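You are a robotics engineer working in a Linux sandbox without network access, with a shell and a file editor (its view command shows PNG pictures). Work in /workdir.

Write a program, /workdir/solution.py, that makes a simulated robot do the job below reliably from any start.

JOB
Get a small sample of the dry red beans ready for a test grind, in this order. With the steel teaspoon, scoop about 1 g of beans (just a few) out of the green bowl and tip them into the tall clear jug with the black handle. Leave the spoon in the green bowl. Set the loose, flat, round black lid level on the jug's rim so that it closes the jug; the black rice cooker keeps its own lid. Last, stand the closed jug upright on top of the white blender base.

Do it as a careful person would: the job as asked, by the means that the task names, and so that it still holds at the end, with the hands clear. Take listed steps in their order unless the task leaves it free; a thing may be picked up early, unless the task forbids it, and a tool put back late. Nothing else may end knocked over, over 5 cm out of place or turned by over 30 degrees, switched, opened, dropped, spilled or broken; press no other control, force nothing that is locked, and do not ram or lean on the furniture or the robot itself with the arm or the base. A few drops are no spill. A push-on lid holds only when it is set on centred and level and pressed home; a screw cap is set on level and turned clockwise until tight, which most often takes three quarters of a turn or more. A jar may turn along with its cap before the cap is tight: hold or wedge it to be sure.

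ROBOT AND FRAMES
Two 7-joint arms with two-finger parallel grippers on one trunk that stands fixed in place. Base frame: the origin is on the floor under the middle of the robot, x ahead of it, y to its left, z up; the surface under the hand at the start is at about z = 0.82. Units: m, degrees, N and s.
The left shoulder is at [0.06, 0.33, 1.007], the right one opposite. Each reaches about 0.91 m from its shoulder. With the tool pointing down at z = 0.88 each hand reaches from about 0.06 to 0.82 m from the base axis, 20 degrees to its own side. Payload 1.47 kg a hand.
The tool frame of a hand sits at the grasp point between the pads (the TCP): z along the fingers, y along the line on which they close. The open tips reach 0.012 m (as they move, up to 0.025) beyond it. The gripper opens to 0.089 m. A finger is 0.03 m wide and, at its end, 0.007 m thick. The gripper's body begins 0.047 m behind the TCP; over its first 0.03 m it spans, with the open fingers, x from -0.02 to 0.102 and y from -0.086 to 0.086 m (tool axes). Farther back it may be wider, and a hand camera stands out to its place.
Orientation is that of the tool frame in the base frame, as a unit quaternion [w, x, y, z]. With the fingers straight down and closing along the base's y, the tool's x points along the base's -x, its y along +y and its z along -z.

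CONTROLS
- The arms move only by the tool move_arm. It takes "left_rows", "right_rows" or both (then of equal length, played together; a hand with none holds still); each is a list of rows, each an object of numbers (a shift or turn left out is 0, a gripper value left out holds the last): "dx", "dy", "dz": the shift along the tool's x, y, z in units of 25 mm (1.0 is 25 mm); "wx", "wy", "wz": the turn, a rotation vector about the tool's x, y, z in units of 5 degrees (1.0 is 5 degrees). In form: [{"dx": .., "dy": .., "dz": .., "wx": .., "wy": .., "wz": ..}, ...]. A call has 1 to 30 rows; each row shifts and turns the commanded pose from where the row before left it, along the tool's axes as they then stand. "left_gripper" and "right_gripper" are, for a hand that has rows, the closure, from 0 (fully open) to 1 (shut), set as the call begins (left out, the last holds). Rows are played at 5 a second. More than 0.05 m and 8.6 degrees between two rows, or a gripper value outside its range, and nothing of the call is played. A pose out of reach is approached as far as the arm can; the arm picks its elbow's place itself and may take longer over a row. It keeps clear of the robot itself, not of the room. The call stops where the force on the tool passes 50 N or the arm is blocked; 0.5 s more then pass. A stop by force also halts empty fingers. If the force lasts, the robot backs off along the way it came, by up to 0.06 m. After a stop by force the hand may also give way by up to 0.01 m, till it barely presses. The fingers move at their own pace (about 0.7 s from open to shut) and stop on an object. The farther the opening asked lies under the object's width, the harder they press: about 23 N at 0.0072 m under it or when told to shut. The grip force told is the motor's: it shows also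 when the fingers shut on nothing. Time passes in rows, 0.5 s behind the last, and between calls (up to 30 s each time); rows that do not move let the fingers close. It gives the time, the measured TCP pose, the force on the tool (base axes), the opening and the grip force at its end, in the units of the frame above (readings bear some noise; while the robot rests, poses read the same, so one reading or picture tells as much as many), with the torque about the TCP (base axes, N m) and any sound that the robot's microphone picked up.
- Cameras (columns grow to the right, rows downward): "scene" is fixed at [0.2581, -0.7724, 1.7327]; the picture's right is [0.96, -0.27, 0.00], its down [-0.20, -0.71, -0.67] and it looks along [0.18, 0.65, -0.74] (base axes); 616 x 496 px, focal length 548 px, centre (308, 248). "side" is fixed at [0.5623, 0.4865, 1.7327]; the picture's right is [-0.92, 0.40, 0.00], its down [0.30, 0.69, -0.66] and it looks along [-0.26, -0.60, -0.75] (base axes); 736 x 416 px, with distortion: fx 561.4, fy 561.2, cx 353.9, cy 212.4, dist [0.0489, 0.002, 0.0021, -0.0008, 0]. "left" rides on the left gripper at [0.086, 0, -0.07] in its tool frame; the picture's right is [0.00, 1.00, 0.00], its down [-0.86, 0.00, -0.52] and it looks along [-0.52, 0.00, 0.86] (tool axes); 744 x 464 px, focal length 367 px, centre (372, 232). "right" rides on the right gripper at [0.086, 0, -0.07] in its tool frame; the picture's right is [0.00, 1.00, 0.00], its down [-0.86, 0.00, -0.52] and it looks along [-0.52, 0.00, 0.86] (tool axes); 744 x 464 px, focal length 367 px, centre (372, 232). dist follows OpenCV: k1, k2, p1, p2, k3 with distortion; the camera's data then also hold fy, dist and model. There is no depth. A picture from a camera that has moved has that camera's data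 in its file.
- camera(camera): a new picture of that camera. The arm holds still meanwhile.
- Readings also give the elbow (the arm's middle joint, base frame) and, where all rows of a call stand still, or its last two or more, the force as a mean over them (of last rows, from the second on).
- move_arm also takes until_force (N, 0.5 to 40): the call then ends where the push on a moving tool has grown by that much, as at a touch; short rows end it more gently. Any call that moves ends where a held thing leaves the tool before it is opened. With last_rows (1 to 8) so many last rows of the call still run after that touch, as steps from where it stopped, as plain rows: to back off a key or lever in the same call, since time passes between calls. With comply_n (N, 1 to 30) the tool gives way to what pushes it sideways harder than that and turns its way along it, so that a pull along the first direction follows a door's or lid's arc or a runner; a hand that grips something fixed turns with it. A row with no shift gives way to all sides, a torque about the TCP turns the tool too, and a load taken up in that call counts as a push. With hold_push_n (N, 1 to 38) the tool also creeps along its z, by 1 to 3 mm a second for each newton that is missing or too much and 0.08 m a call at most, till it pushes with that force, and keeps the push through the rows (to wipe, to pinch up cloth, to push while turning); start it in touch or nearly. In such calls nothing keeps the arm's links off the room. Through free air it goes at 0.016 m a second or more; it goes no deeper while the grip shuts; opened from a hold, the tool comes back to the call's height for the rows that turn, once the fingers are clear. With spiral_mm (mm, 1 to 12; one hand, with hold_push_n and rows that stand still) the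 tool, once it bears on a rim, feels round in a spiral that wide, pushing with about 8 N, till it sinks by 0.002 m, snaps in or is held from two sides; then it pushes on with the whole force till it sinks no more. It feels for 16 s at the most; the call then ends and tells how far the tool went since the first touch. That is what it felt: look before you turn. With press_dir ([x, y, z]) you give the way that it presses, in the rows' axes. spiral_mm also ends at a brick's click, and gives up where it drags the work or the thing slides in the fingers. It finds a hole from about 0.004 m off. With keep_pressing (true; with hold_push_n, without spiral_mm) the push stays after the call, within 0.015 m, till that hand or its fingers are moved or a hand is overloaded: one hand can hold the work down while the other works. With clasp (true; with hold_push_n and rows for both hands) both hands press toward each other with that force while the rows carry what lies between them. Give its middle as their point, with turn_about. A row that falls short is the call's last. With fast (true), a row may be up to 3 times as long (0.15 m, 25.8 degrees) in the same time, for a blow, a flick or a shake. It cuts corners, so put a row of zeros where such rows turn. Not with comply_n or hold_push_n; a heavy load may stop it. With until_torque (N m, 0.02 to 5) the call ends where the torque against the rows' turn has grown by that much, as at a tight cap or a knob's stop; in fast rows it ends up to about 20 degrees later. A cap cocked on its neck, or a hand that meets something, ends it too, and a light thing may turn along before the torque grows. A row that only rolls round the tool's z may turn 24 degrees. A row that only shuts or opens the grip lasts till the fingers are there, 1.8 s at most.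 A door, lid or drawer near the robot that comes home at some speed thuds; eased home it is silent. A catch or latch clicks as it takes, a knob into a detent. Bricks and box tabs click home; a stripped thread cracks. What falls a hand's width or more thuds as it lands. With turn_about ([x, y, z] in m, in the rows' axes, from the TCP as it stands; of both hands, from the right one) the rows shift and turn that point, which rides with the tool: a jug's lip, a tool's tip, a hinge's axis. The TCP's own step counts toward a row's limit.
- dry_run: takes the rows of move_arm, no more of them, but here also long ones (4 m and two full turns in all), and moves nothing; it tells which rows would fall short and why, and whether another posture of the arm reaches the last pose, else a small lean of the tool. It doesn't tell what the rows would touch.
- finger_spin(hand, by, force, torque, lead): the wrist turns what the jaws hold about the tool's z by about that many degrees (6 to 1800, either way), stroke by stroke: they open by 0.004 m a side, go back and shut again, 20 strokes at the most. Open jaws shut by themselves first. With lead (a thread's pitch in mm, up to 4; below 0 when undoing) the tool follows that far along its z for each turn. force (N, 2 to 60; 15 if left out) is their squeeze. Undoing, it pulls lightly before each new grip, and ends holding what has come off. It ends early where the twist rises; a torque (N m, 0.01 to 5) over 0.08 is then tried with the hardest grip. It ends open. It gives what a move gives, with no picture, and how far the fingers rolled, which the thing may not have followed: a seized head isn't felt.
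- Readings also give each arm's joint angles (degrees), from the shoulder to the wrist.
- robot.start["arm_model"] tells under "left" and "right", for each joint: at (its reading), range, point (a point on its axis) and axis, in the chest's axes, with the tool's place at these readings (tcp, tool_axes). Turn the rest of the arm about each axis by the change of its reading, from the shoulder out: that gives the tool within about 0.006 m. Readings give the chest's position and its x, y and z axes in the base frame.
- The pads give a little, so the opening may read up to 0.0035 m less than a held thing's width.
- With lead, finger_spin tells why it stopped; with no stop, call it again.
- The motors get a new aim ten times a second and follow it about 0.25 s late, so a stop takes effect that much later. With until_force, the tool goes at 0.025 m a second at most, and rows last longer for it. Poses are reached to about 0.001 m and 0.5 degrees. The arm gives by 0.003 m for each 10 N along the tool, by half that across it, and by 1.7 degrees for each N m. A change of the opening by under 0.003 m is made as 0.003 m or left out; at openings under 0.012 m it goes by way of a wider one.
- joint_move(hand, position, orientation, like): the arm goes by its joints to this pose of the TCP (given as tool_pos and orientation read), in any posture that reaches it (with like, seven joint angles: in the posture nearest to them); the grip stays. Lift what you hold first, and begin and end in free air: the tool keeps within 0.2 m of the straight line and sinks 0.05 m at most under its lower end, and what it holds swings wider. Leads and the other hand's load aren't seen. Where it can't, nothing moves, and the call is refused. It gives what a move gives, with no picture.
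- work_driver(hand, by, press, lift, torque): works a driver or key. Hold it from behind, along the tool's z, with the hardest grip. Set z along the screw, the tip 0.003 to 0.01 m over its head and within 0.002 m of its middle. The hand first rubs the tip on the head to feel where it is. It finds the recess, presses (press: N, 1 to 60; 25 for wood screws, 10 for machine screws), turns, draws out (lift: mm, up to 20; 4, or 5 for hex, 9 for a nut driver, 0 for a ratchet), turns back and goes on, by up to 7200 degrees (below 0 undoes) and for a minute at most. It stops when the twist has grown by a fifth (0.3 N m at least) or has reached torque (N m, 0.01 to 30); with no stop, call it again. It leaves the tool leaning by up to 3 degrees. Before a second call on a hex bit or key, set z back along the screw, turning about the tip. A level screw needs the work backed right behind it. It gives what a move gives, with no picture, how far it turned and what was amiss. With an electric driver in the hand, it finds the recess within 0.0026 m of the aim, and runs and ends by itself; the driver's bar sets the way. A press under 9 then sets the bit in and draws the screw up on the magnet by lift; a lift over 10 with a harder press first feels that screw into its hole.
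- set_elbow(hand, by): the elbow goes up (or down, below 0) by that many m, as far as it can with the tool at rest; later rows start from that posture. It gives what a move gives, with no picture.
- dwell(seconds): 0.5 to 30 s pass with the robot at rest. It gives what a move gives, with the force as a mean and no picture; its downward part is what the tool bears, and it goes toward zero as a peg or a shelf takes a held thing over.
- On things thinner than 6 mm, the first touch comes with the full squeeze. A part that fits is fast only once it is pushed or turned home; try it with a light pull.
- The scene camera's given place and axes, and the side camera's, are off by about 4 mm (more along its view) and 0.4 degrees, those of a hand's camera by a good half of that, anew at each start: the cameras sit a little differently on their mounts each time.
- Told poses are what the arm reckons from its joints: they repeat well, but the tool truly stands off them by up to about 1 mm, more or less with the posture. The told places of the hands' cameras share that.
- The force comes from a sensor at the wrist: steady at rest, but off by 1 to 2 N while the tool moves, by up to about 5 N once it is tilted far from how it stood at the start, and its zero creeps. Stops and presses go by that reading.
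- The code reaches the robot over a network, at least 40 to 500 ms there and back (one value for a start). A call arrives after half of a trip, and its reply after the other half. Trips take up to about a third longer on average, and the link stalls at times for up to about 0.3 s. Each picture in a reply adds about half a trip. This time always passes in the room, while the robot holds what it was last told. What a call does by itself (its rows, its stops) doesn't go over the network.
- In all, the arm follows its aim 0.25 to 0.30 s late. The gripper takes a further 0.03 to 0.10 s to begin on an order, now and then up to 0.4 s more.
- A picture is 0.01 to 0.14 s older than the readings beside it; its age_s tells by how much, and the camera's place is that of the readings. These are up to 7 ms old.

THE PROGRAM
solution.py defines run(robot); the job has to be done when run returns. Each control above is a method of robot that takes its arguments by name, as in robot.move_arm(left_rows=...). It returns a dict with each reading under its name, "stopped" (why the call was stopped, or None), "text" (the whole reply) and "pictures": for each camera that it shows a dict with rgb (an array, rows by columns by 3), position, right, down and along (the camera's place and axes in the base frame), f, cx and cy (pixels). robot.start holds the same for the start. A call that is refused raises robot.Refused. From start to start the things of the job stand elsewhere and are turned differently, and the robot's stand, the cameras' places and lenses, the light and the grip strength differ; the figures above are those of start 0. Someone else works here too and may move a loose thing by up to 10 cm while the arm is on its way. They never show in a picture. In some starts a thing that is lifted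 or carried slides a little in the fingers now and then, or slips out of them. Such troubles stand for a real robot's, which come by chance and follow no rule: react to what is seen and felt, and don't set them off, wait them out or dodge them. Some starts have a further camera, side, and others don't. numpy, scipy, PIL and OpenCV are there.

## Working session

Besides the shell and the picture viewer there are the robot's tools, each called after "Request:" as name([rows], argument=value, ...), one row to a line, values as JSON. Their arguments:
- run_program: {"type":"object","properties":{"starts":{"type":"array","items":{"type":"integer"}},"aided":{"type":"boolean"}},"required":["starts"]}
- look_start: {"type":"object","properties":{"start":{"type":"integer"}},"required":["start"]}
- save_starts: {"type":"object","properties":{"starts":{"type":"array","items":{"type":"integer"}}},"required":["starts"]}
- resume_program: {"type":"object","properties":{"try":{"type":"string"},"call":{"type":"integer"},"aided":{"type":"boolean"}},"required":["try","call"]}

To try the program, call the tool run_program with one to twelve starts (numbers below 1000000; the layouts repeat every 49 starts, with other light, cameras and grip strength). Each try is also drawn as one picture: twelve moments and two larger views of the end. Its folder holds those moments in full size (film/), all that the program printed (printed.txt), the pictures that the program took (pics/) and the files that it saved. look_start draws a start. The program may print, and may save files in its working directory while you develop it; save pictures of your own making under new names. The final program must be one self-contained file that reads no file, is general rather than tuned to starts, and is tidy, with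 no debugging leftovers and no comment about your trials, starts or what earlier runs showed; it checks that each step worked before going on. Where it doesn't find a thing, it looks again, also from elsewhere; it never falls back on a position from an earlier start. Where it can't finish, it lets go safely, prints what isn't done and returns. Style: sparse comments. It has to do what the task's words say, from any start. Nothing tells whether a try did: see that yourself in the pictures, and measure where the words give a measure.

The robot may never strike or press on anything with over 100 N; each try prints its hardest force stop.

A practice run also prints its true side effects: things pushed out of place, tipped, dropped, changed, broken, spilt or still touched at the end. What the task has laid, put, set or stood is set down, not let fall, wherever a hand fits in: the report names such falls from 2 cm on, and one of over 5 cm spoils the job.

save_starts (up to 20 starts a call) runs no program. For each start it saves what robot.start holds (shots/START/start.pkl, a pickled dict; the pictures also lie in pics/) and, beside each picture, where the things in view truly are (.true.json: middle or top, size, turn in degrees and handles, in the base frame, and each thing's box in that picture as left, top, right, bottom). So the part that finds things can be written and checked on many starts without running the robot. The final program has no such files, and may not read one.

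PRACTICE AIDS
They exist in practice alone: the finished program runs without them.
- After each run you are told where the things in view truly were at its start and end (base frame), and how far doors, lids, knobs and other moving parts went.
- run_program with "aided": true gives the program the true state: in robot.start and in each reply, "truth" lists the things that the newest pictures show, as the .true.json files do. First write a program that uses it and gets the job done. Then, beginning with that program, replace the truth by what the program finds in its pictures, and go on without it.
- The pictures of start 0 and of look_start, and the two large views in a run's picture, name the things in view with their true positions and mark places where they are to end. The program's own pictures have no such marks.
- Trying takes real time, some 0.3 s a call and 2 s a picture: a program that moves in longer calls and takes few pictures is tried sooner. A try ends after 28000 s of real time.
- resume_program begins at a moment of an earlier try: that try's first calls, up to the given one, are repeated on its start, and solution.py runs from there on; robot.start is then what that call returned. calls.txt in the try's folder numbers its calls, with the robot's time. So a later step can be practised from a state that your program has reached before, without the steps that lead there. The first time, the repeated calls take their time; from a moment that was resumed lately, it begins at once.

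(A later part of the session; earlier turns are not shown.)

```bash
cd /workdir; cat src/i_job.py
```

```text
# ---------------------------------------------------------------- the job

class Job(Hands):

    WANTED = 4  # beans of about 0.27 g

    def __init__(self, robot):
        super().__init__(robot)
        self.beans = 0
        self.strokes = []

    # ------------------------------------------------------------ beans

    def fetch_beans(self):
        while self.beans < self.WANTED - (len(self.strokes) >= 12 and not self.keep_level):
            if len(self.strokes) >= 40:
                raise Trouble("the spoon does not take up the right number of beans")
            if not self.keep_level:
                self.have_spoon()
                self.take_stroke()
            count = self.count_beans() if tilt(self.held_pose()) < 35 else np.inf
            if count > self.WANTED - self.beans + (len(self.strokes) >= 20):
                self.tip_back()
            elif count:
                self.deliver(count)
            else:
                self.keep_level = False
                self.withdraw(self.holder)
            self.progress()
        if self.held and not beans_show_in_jug(self.peer_into_jug(), self.where("jug")[0]):
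            self.beans //= 2  # some may lie hidden under the cone
            raise Trouble("no beans show in the jug")

    def spoon_leg(self, hand, in_hand, touch, poses):
        return [(self.planner(hand, touch, 0.007, ("spoon", in_hand), True), gripping(in_hand, poses))]

    def stroke_leg(self, hand, in_hand, yaw):
        bowl = self.where("bowl")[0]
        return self.spoon_leg(hand, in_hand, ("bowl", "table"), into_bowl(bowl, yaw) + scoop(bowl, yaw))

    def delivery_legs(self, hand, in_hand, start, tip):
        way = tipping(self.where("jug")[0], JUG_H, *tip)
        lifted = raised(start, max(way[0][0][2] - start[0][2], 0.001))
        return self.spoon_leg(hand, in_hand, (), [start, lifted, way[0]]) + self.spoon_leg(hand, in_hand, ("jug",), way)

    def plan_stroke(self, hand, in_hand):
        """The heading and legs of a stroke, if may be through beans that the last ones left alone, from which the jug can be reached."""
        bowl, jug = self.where("bowl")[0], self.where("jug")[0]
        now = bearing((self.pose(hand)[1] @ in_hand[1])[:, 0]) if self.strokes else 0.0
        worn = lambda yaw: sum(0.3 * 0.6 ** k for k, old in enumerate(self.strokes[::-1]) if yaw == old)
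        stroke = functools.cache(lambda yaw: self.rate(hand, self.stroke_leg(hand, in_hand, yaw)))
        tipped = functools.cache(lambda tip: self.rate(hand, self.spoon_leg(hand, in_hand, ("jug",), tipping(jug, JUG_H, *tip))))
        legs = lambda yaw, tip: self.stroke_leg(hand, in_hand, yaw) + self.delivery_legs(hand, in_hand, scoop(bowl, yaw)[-1], tip)
        options = [(worn(yaw) + abs(wrap(yaw - now)) / 600 + abs(wrap(tip[0] - yaw)) / 700, (yaw, tip))
                   for yaw in YAWS for tip in TIPPINGS if abs(wrap(tip[0] - yaw)) <= 120]
        rate = lambda yaw, tip: -1 if stroke(yaw) <= 0 or tipped(tip) < 0.2 else self.rate(hand, legs(yaw, tip))
        yaw, tip = self.choose(options, rate, "scoop and tip the beans")
        return yaw, legs(yaw, tip)

    def pinch_legs(self, hand, spoon, *how):
        down = spoon_descent(spoon, *how)
        return [(self.planner(hand, ("table", "spoon"), JAWS["spoon"], ("spoon", compose(inverse(down[-1]), spoon)), True), down)]

    def spoon_sits_well(self):
        return bool(self.pinched) and self.unseen < 5 and (np.abs(self.slip) < (0.007, 14, 22)).all()

    def have_spoon(self):
        """See to it that a hand holds the spoon in a grip that is fit for scooping."""
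        @functools.cache
        def can_scoop(hand):
            try:
                return bool(self.plan_stroke(hand, compose(inverse(spoon_descent(self.where("spoon"), 25, 0)[-1]), self.where("spoon"))))
            except Blocked:
                return False

        def rate(least, hand, *how):
            score = self.rate(hand, self.pinch_legs(hand, self.where("spoon"), *how))
            return score if score > least and can_scoop(hand) else -1

        if self.held and self.spoon_sits_well():
            return
        if self.held:
            self.lay_spoon_aside()
        hands = HANDS if self.where("bowl")[0][1] > -0.2 else HANDS[::-1]
        if not any(map(can_scoop, hands)):
            raise Blocked("no clear way to scoop and tip the beans")
        options = [(abs(lean - 25) / 60 + abs(slant - 15) / 300 + 0.05 * hands.index(hand), (hand, lean, slant))
                   for hand in HANDS for lean, slant in ((25, 15), (25, 0), (30, 30), (35, 35), (18, 0), (12, 0))]
        plan = lambda least: self.choose(options, functools.partial(rate, least), "take the spoon for scooping", least)
        try:
            how = plan(0.4)
        except Blocked:
            self.shift_spoon([hand for hand in hands if can_scoop(hand)])
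            how = plan(0.0)
        self.pinch_spoon(*how)
        self.see_held()
        if not self.spoon_sits_well():
            raise Trouble("the spoon sits askew in the fingers")

    def shift_spoon(self, takers):
        """Take a hemmed-in spoon in any way, and lay it where it can be taken properly."""
        spoon = self.where("spoon")
        slopes = {0: ((15, 0), (0, 0), (25, 25), (35, 35), (-15, -15)), 180: ((15, 0), (0, 0), (25, 25), (-15, -15), (-30, -35))}
        options = [(abs(abs(lean) - 15) / 200 + 0.05 * bool(around) - 4 * along, (hand, lean, slant, along, around))
                   for hand in HANDS for around in slopes for lean, slant in slopes[around] for along in (0.0, -0.025)]
        self.pinch_spoon(*self.choose(options, lambda hand, *how: self.rate(hand, self.pinch_legs(hand, spoon, *how)), "reach the spoon"))
        self.pinched = None
        self.lay_spoon_aside(takers)

    def lay_spoon_aside(self, takers=HANDS):
        self.put_aside(suits=lambda pose: max(self.rate(hand, self.pinch_legs(hand, pose, 25, 15)) for hand in takers))

    def pinch_spoon(self, hand, *how):
        way = lambda: spoon_descent(self.where("spoon"), *how)[:-1]
        self.park(other(hand))
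        self.withdraw(hand)
        self.grip(hand, JAWS["spoon"])
        self.travel(hand, self.pinch_legs(hand, self.where("spoon"), *how))
        self.close_in(hand, "spoon", way, ("table", "spoon"))
        self.centre_over_spoon(hand, way)
        self.level_spoon(hand, *how)
        self.centre_over_spoon(hand, way)
        if not self.touch(hand, -0.022 * UP, 3):
            raise Trouble("the fingers did not meet the counter")
        back = way()[::-1]
        self.take_hold(hand, "spoon")
        self.pinched = self.in_hand = squared(self.in_hand)
        self.slip, self.unseen = np.zeros(3), 0
        self.go(hand, back[0], step=0.004)
        self.go(hand, *back[1:], step=0.025)
        self.check_hold()

    def centre_over_spoon(self, hand, way):
        for _ in range(3):
            picture = self.picture(hand)
            pose, found, _ = self.counter.refit("spoon", self.where("spoon"), picture, (0.005, 0.002, 0.001, 0.0005))
            if not found:
                self.counter.missing.add("spoon")
                raise Trouble("the spoon is not between the fingers")
            self.counter.poses["spoon"] = pose
            shift, (p, r) = way()[-1][0] - picture.tool[0], self.pose(hand)
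            SAY('   centring', np.round(1000 * r.T @ shift, 2), round(found, 2))  #DEV
            if abs(shift @ r[:, 1]) < 0.0008 and np.linalg.norm(shift) < 0.002:
                return
            self.go(hand, (p + shift, way()[-1][1]))

    def level_spoon(self, hand, lean, _slant, _along=0, around=0):
        """A spoon may lie rolled on its round bowl. Where there is room, a light press on both its edges levels it."""
        here = self.pose(hand)
        for lean in (lean, 0, -35 if around else 35):
            rim = spoon_descent(self.where("spoon"), lean, 0, 0.045 + 0.014 * np.sign(lean) * np.cos(np.radians(around)), around)[-1]
            way = [here, raised(here, 0.008), raised(rim, 0.022), raised(rim, 0.008)]
            if self.rate_from_here(hand, [(self.planner(hand, ("table", "spoon")), way)]) > 0.3:
                self.creep(hand, *way[1:3])
                self.touch(hand, -0.017 * UP, 2.5)
                self.go(hand, way[2], step=0.004)
                return self.go(hand, way[1], way[0], step=0.015)
        SAY('   no room to level')  #DEV

    def dip_into_bowl(self, way, legs):
        """Bring the spoon's tip to just over the beans, and see there once more how it sits."""
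        hand, touch = self.holder, ("bowl", "table")
        self.travel(hand, legs)
        self.close_in(hand, "bowl", lambda: way()[:3], touch)
        self.see_held(self.check_way(hand, lambda: way()[2:], touch, "bowl", self.where("bowl")))
        self.go(hand, way()[3], step=0.02)
        self.see_held()
        if not self.spoon_sits_well():
            self.go(hand, way()[2], way()[1], step=0.02)
            raise Trouble("the spoon has slid in the fingers")

    def take_stroke(self):
        hand = self.holder
        self.park(other(hand))
        self.withdraw(hand)
        yaw, legs = self.plan_stroke(hand, self.in_hand)
        way = lambda: self.stroke_leg(hand, self.in_hand, yaw)[0][1]
        self.dip_into_bowl(way, legs)
        self.strokes.append(yaw)
        self.keep_level = True
        self.go(hand, *way()[3:-2], step=0.005, degrees=2.5)
        self.go(hand, *way()[-2:], step=0.01, degrees=3)

    def count_beans(self):
        """Count what lies in the spoon, and again once it lies still."""
        counts = []
        while len(counts) < 2 or (counts[-1] != counts[-2] and len(counts) < 5):
            self.feel(self.holder)
            self.check_hold()
            MARK(self, 'count')  #DEV
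            picture = self.picture(self.holder)
            self.see_held(picture)
            counts.append(beans_in_spoon(picture, compose(picture.tool, self.in_hand)))
        SAY('   COUNT', counts, 'in jug', self.beans)  #DEV
        return counts[-1]

    def tip_back(self):
        hand, now, bowl = self.holder, self.held_pose(), self.where("bowl")
        way = lambda height, tip: tipping(bowl[0], height, *tip)
        over = lambda *how: [now, spoon_over(bowl[0], now[0][2] - TABLE + 0.015, bearing(now[1][:, 0]), -8)] + way(*how)
        options = [(abs(wrap(tip[0] - bearing(now[1][:, 0]))) / 500 + 3 * (height - 0.04), (height, tip))
                   for tip in TIPPINGS + [(yaw, 58, 0) for yaw in YAWS] for height in (0.04, BOWL_H, 0.1, 0.14)]
        rate = lambda *how: self.rate_from_here(hand, self.spoon_leg(hand, self.in_hand, ("bowl",), over(*how)))
        how = self.choose(options, rate, "tip the beans back")
        self.bring(over(*how)[1:3], step=0.015, degrees=4)
        self.check_way(hand, list, (), "bowl", bowl)
        self.bring(way(*how)[1:3], step=0.015, degrees=6)
        self.feel(hand)
        self.bring(way(*how)[3:])
        self.keep_level = False
        self.withdraw(hand)

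    def plan_delivery(self):
        hand, now = self.holder, self.held_pose()
        options = [(abs(wrap(tip[0] - bearing(now[1][:, 0]))) / 500, (tip,)) for tip in TIPPINGS]
        tip, = self.choose(options, lambda tip: self.rate_from_here(hand, self.delivery_legs(hand, self.in_hand, now, tip)), "tip the beans into the jug")
        return tip, self.delivery_legs(hand, self.in_hand, now, tip)[0][1]

    def deliver(self, count):
        hand = self.holder
        self.park(other(hand))
        self.go(hand, self.plan_delivery()[1][1], step=0.015)
        MARK(self, 'lifted')  #DEV
        self.see_held(self.look(hand))
        was = self.where("jug")
        tip, way = self.plan_delivery()
        self.go(hand, *way[1:], step=0.012, degrees=3)
        self.counter.sighted.clear()
        again = self.count_beans()
        self.check_way(hand, list, (), "jug", was)
        self.confirm("jug")
        if again > max(count, self.WANTED - self.beans):
            return self.tip_back()
        poses = tipping(self.where("jug")[0], JUG_H, *tip)
        self.bring(poses[:2], step=0.01, degrees=5)
        self.beans += again
        self.bring(poses[2:3], step=0.01, degrees=5)
        self.feel(hand)
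        self.bring(poses[3:])
        left = self.count_beans()
        self.beans -= min(left, again)
        self.keep_level = left > 0

    def peer_into_jug(self):
        """A picture from straight over the jug, with the spoon swung out of the line of sight."""
        hand, yaw = self.holder, bearing(self.held_pose()[1][:, 0])

        def legs(more, roll):
            r = attitude(yaw + more, 0, roll) @ self.in_hand[1].T
            return [(self.planner(hand), [(at(self.where("jug")[0], 0.375) - r @ CAMERA_AT, r)])]

        options = [(abs(more) / 300, (more, roll)) for more in (0, -45, 45, -90, 90, 180) for roll in (-20, 20)]
        self.travel(hand, legs(*self.choose(options, lambda *how: self.rate(hand, legs(*how)), "look into the jug")))
        MARK(self, 'injug')  #DEV
        return self.check_way(hand, list, (), "jug", self.where("jug"))

    def leave_spoon(self):
        if self.held or "spoon" in self.counter.poses:
            self.have_spoon()
            self.lay_spoon_in_bowl()

    def lay_spoon_in_bowl(self):
        hand = self.holder
        way = lambda yaw: gripping(self.in_hand, into_bowl(self.where("bowl")[0], yaw) + laying(self.where("bowl")[0], yaw))
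        legs = lambda yaw: [(self.planner(hand, ("bowl", "table"), 0.024), way(yaw) + [raised(backed(way(yaw)[-1], 0.05), 0.1)])]
        handle_end = lambda yaw: at(self.where("bowl")[0] - 0.085 * heading(yaw), 0.07)
        now = bearing(self.held_pose()[1][:, 0])
        options = [(abs(wrap(yaw - now)) / 600 + 2 * max(0.1 - self.counter.room_at(handle_end(yaw), "bowl"), 0), (yaw,)) for yaw in YAWS]
        self.park(other(hand))
        yaw, = self.choose(options, lambda yaw: self.rate(hand, legs(yaw)), "lay the spoon in the bowl")
        self.dip_into_bowl(lambda: way(yaw), legs(yaw))
        self.go(hand, *way(yaw)[3:], step=0.005, degrees=2.5)
        self.release()
        self.counter.extra["spoon handle"] = [[*handle_end(yaw)[:2], 0.015, TABLE + 0.05, TABLE + 0.09]]
        MARK(self, 'laid')  #DEV
        self.picture(hand)
        self.withdraw(hand)
        MARK(self, 'laid')  #DEV
        self.look(hand)

    # ------------------------------------------------------------ lid

    def lid_legs(self, hand, lift, *how):
        down = lid_descent(lift[0], *how)
        load = "lid", compose(inverse(down[-1]), lift[0])
        return [(self.planner(hand, ("lid",), JAWS["lid"], ahead=True), down + gripping(load[1], lift[1:3])),
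                (self.planner(hand, ("lid", "table"), 2 * KNOB_R, load, True), gripping(load[1], lift[2:]))]

    def seating_leg(self, hand, in_hand, yaw):
        """Down onto the jug's rim and off again, with the tool's x toward yaw."""
        r = attitude(yaw - bearing(in_hand[1][0]))
        down = gripping(in_hand, [(at(self.where("jug")[0], height), r) for height in (JUG_H + 0.04, JUG_H + 0.008, LID_SEAT)])
        return [(self.planner(hand, ("lid", "jug"), JAWS["lid"], ("lid", in_hand), True), down + [backed(down[-1], 0.05)])]

    def take_lid(self):
        lid, lift = self.where("lid"), self.lifting("lid", JUG_H + 0.04)
        seats = functools.cache(lambda hand, lean, yaw: self.rate(hand, self.seating_leg(hand, compose(inverse(lid_descent(lid, 0, lean)[-1]), lid), yaw)))
        takes = functools.cache(lambda hand, *how: self.rate(hand, self.lid_legs(hand, lift, *how)))
        options = [(0.1 * (hand == "left") + (lean / 50) ** 2 + abs(turned) / 600 + abs(yaw - 180) / 1000, (hand, yaw, lean, turned))
                   for hand in HANDS for yaw in range(0, 360, 45) for lean in (0, -15, 15, -30, 30) for turned in range(-135, 181, 45)]
        rate = lambda hand, yaw, lean, turned: takes(hand, yaw, lean) > 0 and min(takes(hand, yaw, lean), seats(hand, lean, (yaw + turned) % 360))
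        hand, *how, _ = self.choose(options, rate, "take the lid")
        self.park(other(hand), self.where("jug")[0] + 0.12 * UP)
        self.withdraw(hand)
        self.grip(hand, JAWS["lid"])
        self.travel(hand, self.lid_legs(hand, lift, *how))
        self.close_in(hand, "lid", lambda: lid_descent(self.where("lid"), *how), ("lid",))
        lift = self.lifting("lid", JUG_H + 0.04)
        picture = self.take_hold(hand, "lid")
        lift = gripping(self.in_hand, lift)
        self.see_held(picture)
        self.go(hand, *lift[1:3], step=0.005)
        self.go(hand, lift[3], step=0.025)

    def close_jug(self):
        if "jug" in self.counter.poses:
            if not self.held:
                self.take_lid()
            self.seat_lid()
        self.confirm("closed jug")

    def seat_lid(self):
        hand, counter = self.holder, self.counter
        self.park(other(hand), self.where("jug")[0] + 0.12 * UP)
        self.see_held(self.look(hand))
        now, was = bearing(self.pose(hand)[1][:, 0]), self.where("jug")
        options = [(abs(wrap(yaw - now)) / 500, (yaw,)) for yaw in range(0, 360, 15)]
        yaw, = self.choose(options, lambda yaw: self.rate(hand, self.seating_leg(hand, self.in_hand, yaw)), "put the lid on the jug")
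        way = lambda: self.seating_leg(hand, self.in_hand, yaw)[0][1]
        self.travel(hand, self.seating_leg(hand, self.in_hand, yaw))
        if counter.doubt["jug"] > 0.008:
            self.look_at(self.where("jug")[0] + 0.1 * UP)
        self.see_held(self.check_way(hand, way, ("jug",), "jug", was))
        self.creep(hand, way()[0], way()[1])
        self.lower(5)
        self.see_held()
        lid = self.held_pose()
        SAY('   seat', np.round(1000 * (lid[0] - at(self.where('jug')[0], LID_SEAT)), 1), round(tilt(lid), 1))  #DEV
        if abs(lid[0][2] - TABLE - LID_SEAT) > 0.005:
            counter.doubt["jug"] = 0.02
            self.go(hand, raised(self.pose(hand), 0.05), step=0.01)
            raise Trouble("the lid does not sink into the jug's mouth")
        self.release()
        jug = counter.forget("jug")
        counter.expect("closed jug", jug[0], bearing(jug[1][:, 0]), 0.01)
        self.look(hand)

    # ------------------------------------------------------------ jug

    CARRIES = [(abs(turned) / 600 + 2 * (height - BASE_H - 0.04), (height, turned))
               for height in (BASE_H + 0.04, 0.28) for turned in (0, -35, 35, -70, 70, -110, 110)]

    def on_base(self, within):
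        return bool(np.linalg.norm(self.where("closed jug")[0] - at(self.where("base")[0], BASE_H)) < within)

    def take_jug(self, name, carries, what):
        """Lift the jug by its handle, in a grip that allows one of the carries to the base, if any are given."""
        lift, seat = self.lifting(name, 0.04), at(self.where("base")[0], BASE_H)

        def legs(hand, side, swing, dip, *carry):
            down = jug_descent(lift[0], side, swing, dip)
            load = name, compose(inverse(down[-1]), lift[0])
            jug, first = self.counter.poses.pop(name), self.planner(hand, (), JAWS[name], ahead=True)
            up = [(first, gripping(load[1], lift))] + (self.carrying_legs(hand, load, lift[-1], seat, *carry) if carry else [])
            self.counter.poses[name] = jug
            return [(self.planner(hand, (name,), JAWS[name], ahead=True), down)] + up

        takes = functools.cache(lambda hand, *how: self.rate(hand, legs(hand, *how)))
        options = [(abs(dip - 43) / 70 + abs(swing - 20) / 80 + penalty, (hand, side, swing, dip, *carry)) for hand in HANDS
                   for side in (-1, 1) for swing, dip in ((20, 43), (28, 43), (22, 35), (22, 52)) for penalty, carry in carries or [(0, ())]]
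        hand, *how = self.choose(options, lambda *how: takes(*how[:4]) > 0 and takes(*how), what)
        self.park(other(hand), lift[0][0] + 0.12 * UP)
        self.withdraw(hand)
        self.grip(hand, JAWS[name])
        self.travel(hand, legs(hand, *how))
        self.close_in(hand, name, lambda: jug_descent(self.where(name), *how[:3]), (name,))
        lift = self.lifting(name, 0.04)
        self.empty_force = self.pose(hand)[1].T @ self.feel(hand)
        self.take_hold(hand, name)
        self.keep_level = True
        self.bring(lift[1:], step=0.004)
        self.see_held()

    def mount_jug(self):
        if self.held or not self.on_base(0.012):
            if not self.held:
                self.take_jug("closed jug", self.CARRIES, "put the jug on the base")
            self.stand_jug()
        self.confirm("closed jug")
        if not self.on_base(0.012):
            raise Trouble("the jug stands off the middle of the base")

    def stand_jug(self):
        hand, seat = self.holder, lambda: at(self.where("base")[0], BASE_H)
        self.park(other(hand), seat() + 0.06 * UP)
        self.look(hand)
        jug, was = self.held_pose(), self.where("base")
        rate = lambda *how: self.rate_from_here(hand, self.carrying_legs(hand, (self.held, self.in_hand), jug, seat(), *how))
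        height, turned = self.choose(self.CARRIES, rate, "carry the jug to the base")
        way = lambda: carrying(jug, seat(), height, turned)
        self.bring(way()[1:2], step=0.015, degrees=3)
        self.check_way(hand, lambda: gripping(self.in_hand, way()[1:]), (), "base", was)
        self.bring(way()[2:], step=0.015, degrees=3)
        self.set_down(seat(), bearing(way()[-1][1][:, 0]))

    def move_jug(self):
        """Stand the jug where it is easier to work at and round."""
        name, = self.counter.poses.keys() & set(JUGS)
        old, spoon = self.where(name), self.counter.poses.get("spoon")

        def drawback(pose):
            crowding = max(0.12 - post_gap(spoon[0][None], np.zeros(1), posts_of(name, pose)), 0) if spoon else 0
            under_cupboard = max(pose[0][0] - self.counter.wall + CUPBOARD_DEPTH + 0.1, 0)
            change = np.linalg.norm(pose[0] - old[0]) + angle_between(pose[1], old[1]) / 1000
            return 6 * crowding + 4 * under_cupboard + abs(wrap(bearing(pose[1][:, 0]) - 180)) / 400 + 5 * max(0.08 - change, 0)

        self.take_jug(name, None, "move the jug")
        self.put_aside(drawback)

    def clear_away(self):
        for hand in HANDS:
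            self.park(hand)

    # ------------------------------------------------------------ setbacks

    def recover(self, blocked=False):
        """Get back to a state from which the step can be taken up again."""
        if self.held:
            self.feel(self.holder)
        if self.held and not self.holding():
            self.lose_hold()
        for hand in HANDS:
            self.withdraw(hand)
        self.find_missing()
        if not self.held:
            return blocked and self.move_jug()
        again = blocked or self.setbacks % 3 == 0 or not self.holding_well() or self.held == "jug"
        if self.held == "spoon" and self.keep_level and (again or self.setbacks >= 2):
            self.tip_back()
        if again:
            self.lay_spoon_aside() if self.held == "spoon" else self.put_aside()

    def give_up(self):
        for action in (self.recover, self.put_aside, self.clear_away):
            try:
                if self.held or action != self.put_aside:
                    action()
            except Trouble as trouble:
                print(f"While stopping: {trouble}")


def run(robot):
    job, trouble = Job(robot), None
    steps = [("finding the things", job.survey), ("tipping the beans into the jug", job.fetch_beans),
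             ("leaving the spoon in the bowl", job.leave_spoon), ("closing the jug", job.close_jug),
             ("standing the jug on the base", job.mount_jug), ("moving the hands clear", job.clear_away)]
    while steps:
        try:
            SAY('STEP', steps[0][0], job.setbacks)  #DEV
            if job.setbacks:
                job.recover(isinstance(trouble, Blocked))
            steps[0][1]()
            steps.pop(0)
            job.progress()
        except Trouble as latest:
            SAY('TROUBLE', latest)  #DEV
            job.setbacks, trouble = job.setbacks + 1, latest
            if job.setbacks > 10:
                job.give_up()
                print(f"Stopped: {trouble}. Not done: " + ", ".join(what for what, _ in steps) + ".")
                return
    print(f"Done, with {job.beans} beans in the jug.")
```

```bash
cd /workdir; cat src/d_see.py
```

```text
# ---------------------------------------------------------------- pictures

def ramp(value, zero, one):
    return np.clip((value - zero) / (one - zero), 0, 1)


def box(xs, ys, zs):
    return np.array([[x, y, z] for x in xs for y in ys for z in zs])


def finger_boxes(opening):
    tip, y = finger_tip(opening), opening / 2
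    knuckle = box((-0.016, 0.016), (y + 0.002, y + 0.022), (tip - 0.06, tip - 0.038))
    one = [box((-0.015, 0.015), (y, y + 0.007), (tip - 0.045, tip)), box((-0.01, 0.01), (y, y + 0.0135), (tip - 0.05, tip - 0.008)),
           np.r_[knuckle, box((-0.014, 0.014), (0.01, 0.054 + 0.39 * opening), (-0.05, -0.045))]]
    return [corners * [1, side, 1] for corners in one for side in (-1, 1)]


class Picture:
    """A hand camera's picture as maps of colour classes; what the fingers hide or the picture misses reads as NaN."""

    def __init__(self, data, opening, offset=np.zeros(3), balls=None):
        self.axes = Rotation.from_matrix(np.array([data["right"], data["down"], data["along"]]).T).as_matrix()
        tool = self.axes @ CAMERA_AXES.T
        self.tool = np.array(data["position"]) - tool @ CAMERA_AT, tool
        self.correct(offset)
        self.f, self.centre = data["f"], np.array([data["cx"], data["cy"]]) - 0.5
        self.opening, self.balls = opening, balls or {}
        rgb = cv2.GaussianBlur(np.asarray(data["rgb"], np.float32), (0, 0), 0.7)
        hidden = np.zeros(rgb.shape[:2], np.uint8)
        for corners in finger_boxes(opening):
            cv2.fillConvexPoly(hidden, cv2.convexHull(self.pixels(self.tool[0] + corners @ tool.T).astype(np.int32)), 1)
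        hidden = cv2.dilate(hidden, np.ones((5, 5), np.uint8)) > 0
        self.maps = self.classes(rgb)
        unmasked = {"finger": 1 - ramp(self.maps["light"], 0.3, 0.9), "bare": self.maps["rgb"].copy()}
        for image in self.maps.values():
            image[hidden] = np.nan
        self.maps.update(unmasked)

    def correct(self, offset):
        self.offset, self.eye = offset, self.tool[0] + self.tool[1] @ (CAMERA_AT + offset)

    @staticmethod
    def classes(rgb):
        r, g, b = np.moveaxis(rgb, 2, 0)
        warm, yellow = (r - g) / (r + g + 12), (g - b) / (g + b + 12)
        wood = (warm > 0.15) & (yellow > 0.05)
        scale = float(np.clip(np.median(r[wood]), 85, 200)) if wood.mean() > 0.05 else 120.0
        light, chroma = rgb.max(2) / scale, np.maximum(np.abs(warm), 0.7 * np.abs(yellow))
        grey = ramp(chroma, 0.19, 0.08)
        pale = (b + 0.5 * g) / scale
        slate = ramp(chroma, 0.17, 0.07) * ramp(light, 1.1, 0.7)
        glints = grey * cv2.morphologyEx(slate, cv2.MORPH_CLOSE, np.ones((13, 13)))
        return {"rgb": rgb / scale, "light": light, "grey": grey, "pale": pale, "wood": wood.astype(np.float32),
                "lines": ramp(cv2.morphologyEx(pale, cv2.MORPH_TOPHAT, np.ones((7, 7))), 0.03, 0.15),
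                "black": ramp(np.ptp(rgb, axis=2) / scale, 0.22, 0.11) * ramp(light, 1.0, 0.6),
                "slate": np.maximum(slate, glints),
                "white": ramp(chroma, 0.13, 0.07) * ramp(light, 0.55, 0.85),
                "green": ramp((g - np.maximum(r, b)) / (g + 20), 0.03, 0.13),
                "yellow": ramp(yellow - 1.4 * warm, 0.0, 0.12) * ramp(warm, -0.05, 0.0) * ramp(yellow, 0.1, 0.2),
                "blue": ramp((b - r) / (b + r + 20), 0.08, 0.2) * ramp((b - g) / (b + g + 20), 0, 0.05),
                "red": ramp(warm, 0.36, 0.44) * ramp(light, 0.4, 0.6)}

    def pixels(self, points):
        c = (points - self.eye) @ self.axes
        return np.where(c[..., 2:] > 0.005, self.centre + self.f * c[..., :2] / np.maximum(c[..., 2:], 0.005), -9e3).clip(-9e3, 9e3)

    def read(self, name, points):
        image = self.maps[name]
        where = self.pixels(points).astype(np.float32).reshape(len(points), -1, 2)
        values = cv2.remap(image, where, None, cv2.INTER_LINEAR, borderValue=(np.nan,) * 4)
        return values.reshape(points.shape[:-1] + image.shape[2:])

    def edges(self, kind, points, normals, reach):
        """For each point: how far along its normal the edge of that kind lies, and how clear it is (NaN: out of sight)."""
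        pixel = (np.linalg.norm(points - self.eye, axis=1) / self.f)[:, None]
        spread = np.linspace(-1, 1, 41)
        offsets = spread * (reach + 1.5 * pixel)
        look = lambda name, shift: self.read(name, points[:, None] + (offsets + shift)[..., None] * normals[:, None])
        if kind == "ridge":
            wide = 0.0022 + 1.5 * pixel
            clear = response = (look("pale", 0) - np.maximum(look("pale", -wide), look("pale", wide))) / 0.12
        else:
            colours = "bare" if kind == "finger" else "rgb"
            jump = np.abs(look(colours, -pixel) - look(colours, pixel)).sum(2)
            clear = ramp(jump, 0.03, 0.15) * (3 * jump if kind == "any" else 1.5 * (look(kind, -2.2 * pixel) - look(kind, 2.2 * pixel)))
            response = np.clip(clear, 0, 0.7) * np.sqrt(jump)
        response = np.nan_to_num(response).clip(0) * (1 - 0.4 * spread ** 2)
        rows, best = np.arange(len(points)), response.argmax(1)
        near = np.abs(offsets - offsets[rows, best, None]) <= np.maximum(1.2 * pixel, 0.06 * reach)
        weight = near * (response - 0.6 * response.max(1, keepdims=True)).clip(0) + 1e-9
        found = np.nan_to_num(clear[rows, best]).clip(0, 1)
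        return (weight * offsets).sum(1) / weight.sum(1), np.where(np.isnan(clear[:, 20]), np.nan, found)


# ---------------------------------------------------------------- shapes: edges to expect, in a thing's own frame

def along_curve(points, tangents, eye):
    normals = np.cross(points - eye, tangents)
    return points, normals / np.linalg.norm(normals, axis=-1, keepdims=True)


def outline(profile, eye, count=60):
    """Silhouette of a round body given by rings of (radius, height)."""
    out = heading(np.arange(count) * 360.0 / count)
    radius, height = np.array(profile).T
    ring = np.argmax((radius - (out @ eye)[:, None]) / np.maximum(eye[2] - height, 1e-4), 1)
    return along_curve(radius[ring, None] * out + height[ring, None] * UP, np.cross(UP, out), eye)


def resampled(corners, count):
    corners = np.array(corners, float)
    length = np.r_[0, np.cumsum(np.linalg.norm(np.diff(corners, axis=0), axis=1))]
    points = np.stack([np.interp(np.linspace(0, length[-1], count + 1), length, c) for c in corners.T], 1)
    steps = np.diff(points, axis=0)
    return points[:-1] + steps / 2, steps / np.linalg.norm(steps, axis=1, keepdims=True)


def handle_edges(eye):
    middle, tangents = resampled([(r, 0, z) for r, z in HANDLE_LINE], 30)
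    rays = (middle - eye) / np.linalg.norm(middle - eye, axis=1, keepdims=True)
    middle, across = along_curve(middle, tangents, eye)
    use = np.abs(np.sum(rays * tangents, 1)) < 0.95
    normals = np.r_[across[use], -across[use]]
    return np.tile(middle[use], (2, 1)) + HANDLE_BAR * normals, normals


def spoon_edges(eye):
    x, half, z = np.array(SPOON_SHAPE).T
    points, normals = along_curve(*resampled(np.r_[np.c_[x, -half, z], np.c_[x, half, z][::-1], [[x[0], -half[0], z[0]]]], 110), eye)
    return [("grey", points + 0.00025 * normals, normals)]


def finger_edges(opening, eye):
    tip, y = finger_tip(opening), opening / 2
    lines = [[(0.016, y + 0.007, tip - 0.03), (0.016, y + 0.007, tip - 0.004)], [(0.0153, y + 0.006, tip - 0.001), (0.0153, y + 0.003, tip - 0.001)],
             [(0.012, y, tip - 0.0004), (-0.01, y, tip - 0.0004)], [(-0.014, y, tip - 0.004), (-0.014, y, tip - 0.03)]]
    points, tangents = map(np.concatenate, zip(*[resampled(line, count) for line, count in zip(lines, (12, 5, 12, 12))]))
    mirror = np.array([1, -1, 1])
    return [("finger", *along_curve(np.r_[points, points * mirror], np.r_[tangents, -tangents * mirror], eye))]


def jug_edges(eye, closed=False, handle=True):
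    points, normals = outline([COLLAR], eye, 36)
    near = points[:, :2] @ unit(eye[:2]) > COLLAR[0] * ((0.1 if closed else 0.5) + 0.04 / np.hypot(*eye[:2]))
    edges = [("black", points[near], normals[near])] if near.any() else []
    if closed:
        edges += [("slate", *outline([(r, z + LID_SEAT) for r, z in LID_SHAPE], eye))]
    else:
        edges += [("ridge", *outline([RIM], eye, 72)), ("any", *outline([CONE], eye, 24))]
    return edges + [("black", *handle_edges(eye))] * handle


EDGES = {"bowl": lambda eye: [("green", *outline(BOWL_SHAPE, eye))],
         "lid": lambda eye: [("slate", *outline(LID_SHAPE, eye))],
         "base": lambda eye: [("white", *outline(BASE_SHAPE, eye, 48)), ("black", *outline([DRIVE], eye, 24))],
         "spoon": spoon_edges, "jug": jug_edges, "closed jug": lambda eye: jug_edges(eye, True),
         "cooker": lambda eye: [("black", *outline(COOKER_SHAPE, eye))],
         **{colour: lambda eye, c=colour: [(c, *outline([(MUG_R - 0.002, 0.003), (MUG_R, MUG_H)], eye, 40))] for colour in MUGS}}


def screened(points, eye, posts, balls):
    """Which points the eye cannot see for upright cylinders or balls."""
    rays, hit = (eye - points)[:, None], np.zeros(len(points), bool)
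    if len(posts):
        posts = np.asarray(posts)
        away = posts[:, :2] - points[:, None, :2]
        low, high = ((posts[:, k] - points[:, 2:]) / np.maximum(rays[..., 2], 1e-6) for k in (3, 4))
        t = np.sum(away * rays[..., :2], 2) / (np.sum(rays[..., :2] ** 2, 2) + 1e-9)
        t = np.minimum(np.maximum(t, low.clip(0)), high.clip(0, 1))
        hit |= ((np.linalg.norm(away - t[..., None] * rays[..., :2], axis=2) < posts[:, 2]) & (high > 0) & (low < 1)).any(1)
    if len(balls):
        away = balls[:, :3] - points[:, None]
        t = (np.sum(away * rays, 2) / np.sum(rays ** 2, 2)).clip(0, 1)
        hit |= (np.linalg.norm(away - t[..., None] * rays, axis=2) < balls[:, 3]).any(1)
    return hit


def fit(edges, pose, pictures, freedom, reaches, screens=None, pivot=np.zeros(3)):
    """Move a shape onto its edges in pictures. Freedom: how far it may shift, and turn about the pivot, in its own axes.

    Returns the pose, the share of its edges in sight that were found, and the share in sight.
    """
    (p, r), freedom, moved = pose, np.array(freedom, float), np.zeros(6)
    for reach in reaches:
        rows = []
        for picture in pictures:
            for kind, points, normals in edges(r.T @ (picture.eye - p)):
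                world = p + points @ r.T
                miss, clear = picture.edges(kind, world, normals @ r.T, reach)
                if screens:
                    clear[screened(world, picture.eye, *screens(picture))] = np.nan
                noise = 0.0003 + 0.0035 * np.linalg.norm(world - picture.eye, axis=1)
                rows.append(np.c_[normals, np.cross(points - pivot, normals), miss, clear, noise])
        rows = np.concatenate(rows)
        in_sight = ~np.isnan(rows[:, 7])
        if in_sight.sum() < 8:
            return (p, r), 0.0, 0.0
        slope, (miss, clear, noise), step = rows[in_sight, :6] * freedom, rows[in_sight, 6:].T, np.zeros(6)
        for scale in (1.0, 0.5, 0.25, 0.25):
            weight = 0.2 * clear / (1 + ((miss - slope @ step) / (scale * reach + 0.5 * noise)) ** 2) ** 2 / noise ** 2
            step = np.linalg.solve(slope.T * weight @ slope + np.eye(6), slope.T * weight @ miss - moved)
        moved += step
        twist = Rotation.from_rotvec((freedom * step)[3:]).as_matrix()
        p, r = compose((p, r), ((freedom * step)[:3] + pivot - twist @ pivot, twist))
    found = (clear > 0.3) & (np.abs(miss - slope @ step) < 0.0004 + noise)
    return (p, r), float(found.mean()), float(in_sight.mean())


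def camera_offset(picture):
    """How far a hand's camera sits off its told place, as the fingers in its picture tell, and how well they do."""
    (p, r), found, _ = fit(lambda eye: finger_edges(picture.opening, eye), picture.tool, [picture],
                           (0.003, 0.003, 0.003, 0, 0, 0), (0.006, 0.003, 0.0015, 0.0005, 0.0003))
    return picture.offset + r.T @ (picture.tool[0] - p), found


def slipped(slips):
    """The spoon against how it was pinched, for rows of slide along its handle, nod and roll."""
    slide, nod, roll = slips.T
    r = Rotation.from_rotvec(np.outer(nod, [0, 1, 0]), degrees=True) * Rotation.from_rotvec(np.outer(roll, SPOON_STEM), degrees=True)
    return SPOON_PINCH - r.apply(SPOON_PINCH - np.outer(slide, SPOON_STEM)), r.as_matrix()


def spoon_slip(picture, pinched):
    """The slide, nod and roll that lay the spoon's bowl on its outline in a picture; None if that is not clear."""
    (_, points, normals), = spoon_edges(pinched[1].T @ (picture.eye - pinched[0]))
    points, normals = points[points[:, 0] > 0.026], normals[points[:, 0] > 0.026]
    best, steps = np.array([-0.009, 8.0, 0.0]), np.array([0.002, 4.0, 8.0])
    for counts, gap in (((7, 6, 3), 0.001), ((2, 2, 2), 0.0006), ((2, 2, 2), 0.0004), ((2, 2, 2), 0.0003)):
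        tries = best + steps * box(*[range(-n, n + 1) for n in counts])
        p, r = slipped(tries)
        rings = [pinched[0] + (p[:, None] + (points + k * normals) @ r.transpose(0, 2, 1)) @ pinched[1].T for k in (-gap, gap, gap + 0.001)]
        across, beyond = np.abs(np.diff(np.log([picture.read("rgb", ring) + 0.1 for ring in rings]), axis=0)).sum(3)
        edge = across / (across + 2 * beyond + 0.1)  # the steel mirrors any colour, but outside it the picture is calm
        score = np.nansum(edge, 1) / (np.isfinite(edge).sum(1) + 4)
        best, steps = tries[score.argmax()], steps / 2
    SAY('   slip', (best * [1000, 1, 1]).round(1).tolist(), round(score.max(), 2))  #DEV
    return best if score.max() > 0.46 else None


def level_grid(xs, ys, height):
    return np.stack(np.meshgrid(xs, ys, [height], indexing="ij"), -1)[:, :, 0]


def beans_in_spoon(picture, spoon):
    """Count what has a bean's colour and outline; the beans' images in the steel are a deeper red and shapeless."""
    cell = 0.0004
    plane = level_grid(np.arange(0.016, 0.08, cell), np.arange(-0.02, 0.02, cell), 0.006)
    rgb = np.nan_to_num(picture.read("rgb", spoon[0] + plane @ spoon[1].T))
    x, half, _ = np.array(SPOON_SHAPE).T
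    inside = np.interp(plane[..., 0], x, half, right=0) - np.abs(plane[..., 1])
    rgb = rgb / (np.percentile(rgb[inside > 0, 1], 90) + 0.01)
    r, g, b = np.moveaxis(rgb, 2, 0)
    warm, hue = (r - g) / (r + g + 0.03), (g - b) / (np.abs(r - b) + 0.02)
    coloured = (ramp(warm, 0.1, 0.22) * ramp(warm, 0.7, 0.55) * ramp(g, 0.06, 0.12) * ramp(hue, 0.42, 0.3)).astype(np.float32)
    slopes = np.stack(np.gradient(np.log(rgb + 0.06), axis=(0, 1)), -1)
    rims = {a: cv2.dilate(ramp(np.abs(slopes @ heading(a)[:2]).sum(2), 0.1, 0.45), np.ones((2, 2))) for a in range(0, 180, 15)}
    span = level_grid(*[np.arange(-16, 17) * cell] * 2, 0)[..., :2]
    around = heading(np.arange(0, 360, 15))[:, :2]
    shapes, outlined = [], []
    for yaw in rims:
        axes = attitude(yaw)[:2, :2]
        shapes.append((np.linalg.norm(span @ axes / BEAN * 2, axis=2) < 1).astype(np.float32))
        spots, normals = np.round((around * BEAN / 2) @ axes.T / cell).astype(int), (around / BEAN) @ axes.T
        outlined.append(np.mean([np.roll(rims[round(bearing(n) / 15) % 12 * 15], -spot, (0, 1)) for spot, n in zip(spots, normals)], 0))
    outlined = np.array(outlined) * ramp(inside, 0.0005, 0.0045)
    BEANMAP(coloured, rgb * 1.6)  #DEV
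    for count in range(12):
        score = np.array([cv2.filter2D(coloured, -1, shape / shape.sum()) for shape in shapes]).clip(0) * outlined
        which, row, column = np.unravel_index(score.argmax(), score.shape)
        BEANMAP(score.max(), (which, row, column))  #DEV
        if score.max() < 0.56:
            break
        middle = np.zeros_like(coloured)
        middle[row, column] = 1
        coloured[cv2.filter2D(middle, -1, shapes[which]) > 0.5] = -0.5
    return count


def beans_show_in_jug(picture, jug):
    """Whether there is red round the cone on the jug's floor, as seen from above."""
    plane = level_grid(*[np.arange(-0.05, 0.05, 0.0005)] * 2, 0.028)
    r, g, b = np.moveaxis(np.nan_to_num(picture.read("rgb", jug + plane)), 2, 0)
    red = ((r - g) / (r + g + 0.05) > 0.12) & (g - b < 0.35 * (r - b)) & (np.linalg.norm(plane[..., :2], axis=2) < 0.047)
    BEANMAP(red, np.stack([r, g, b], 2))  #DEV
    return red.sum() * 0.0005 ** 2 > 0.2 * BEAN.prod()
```

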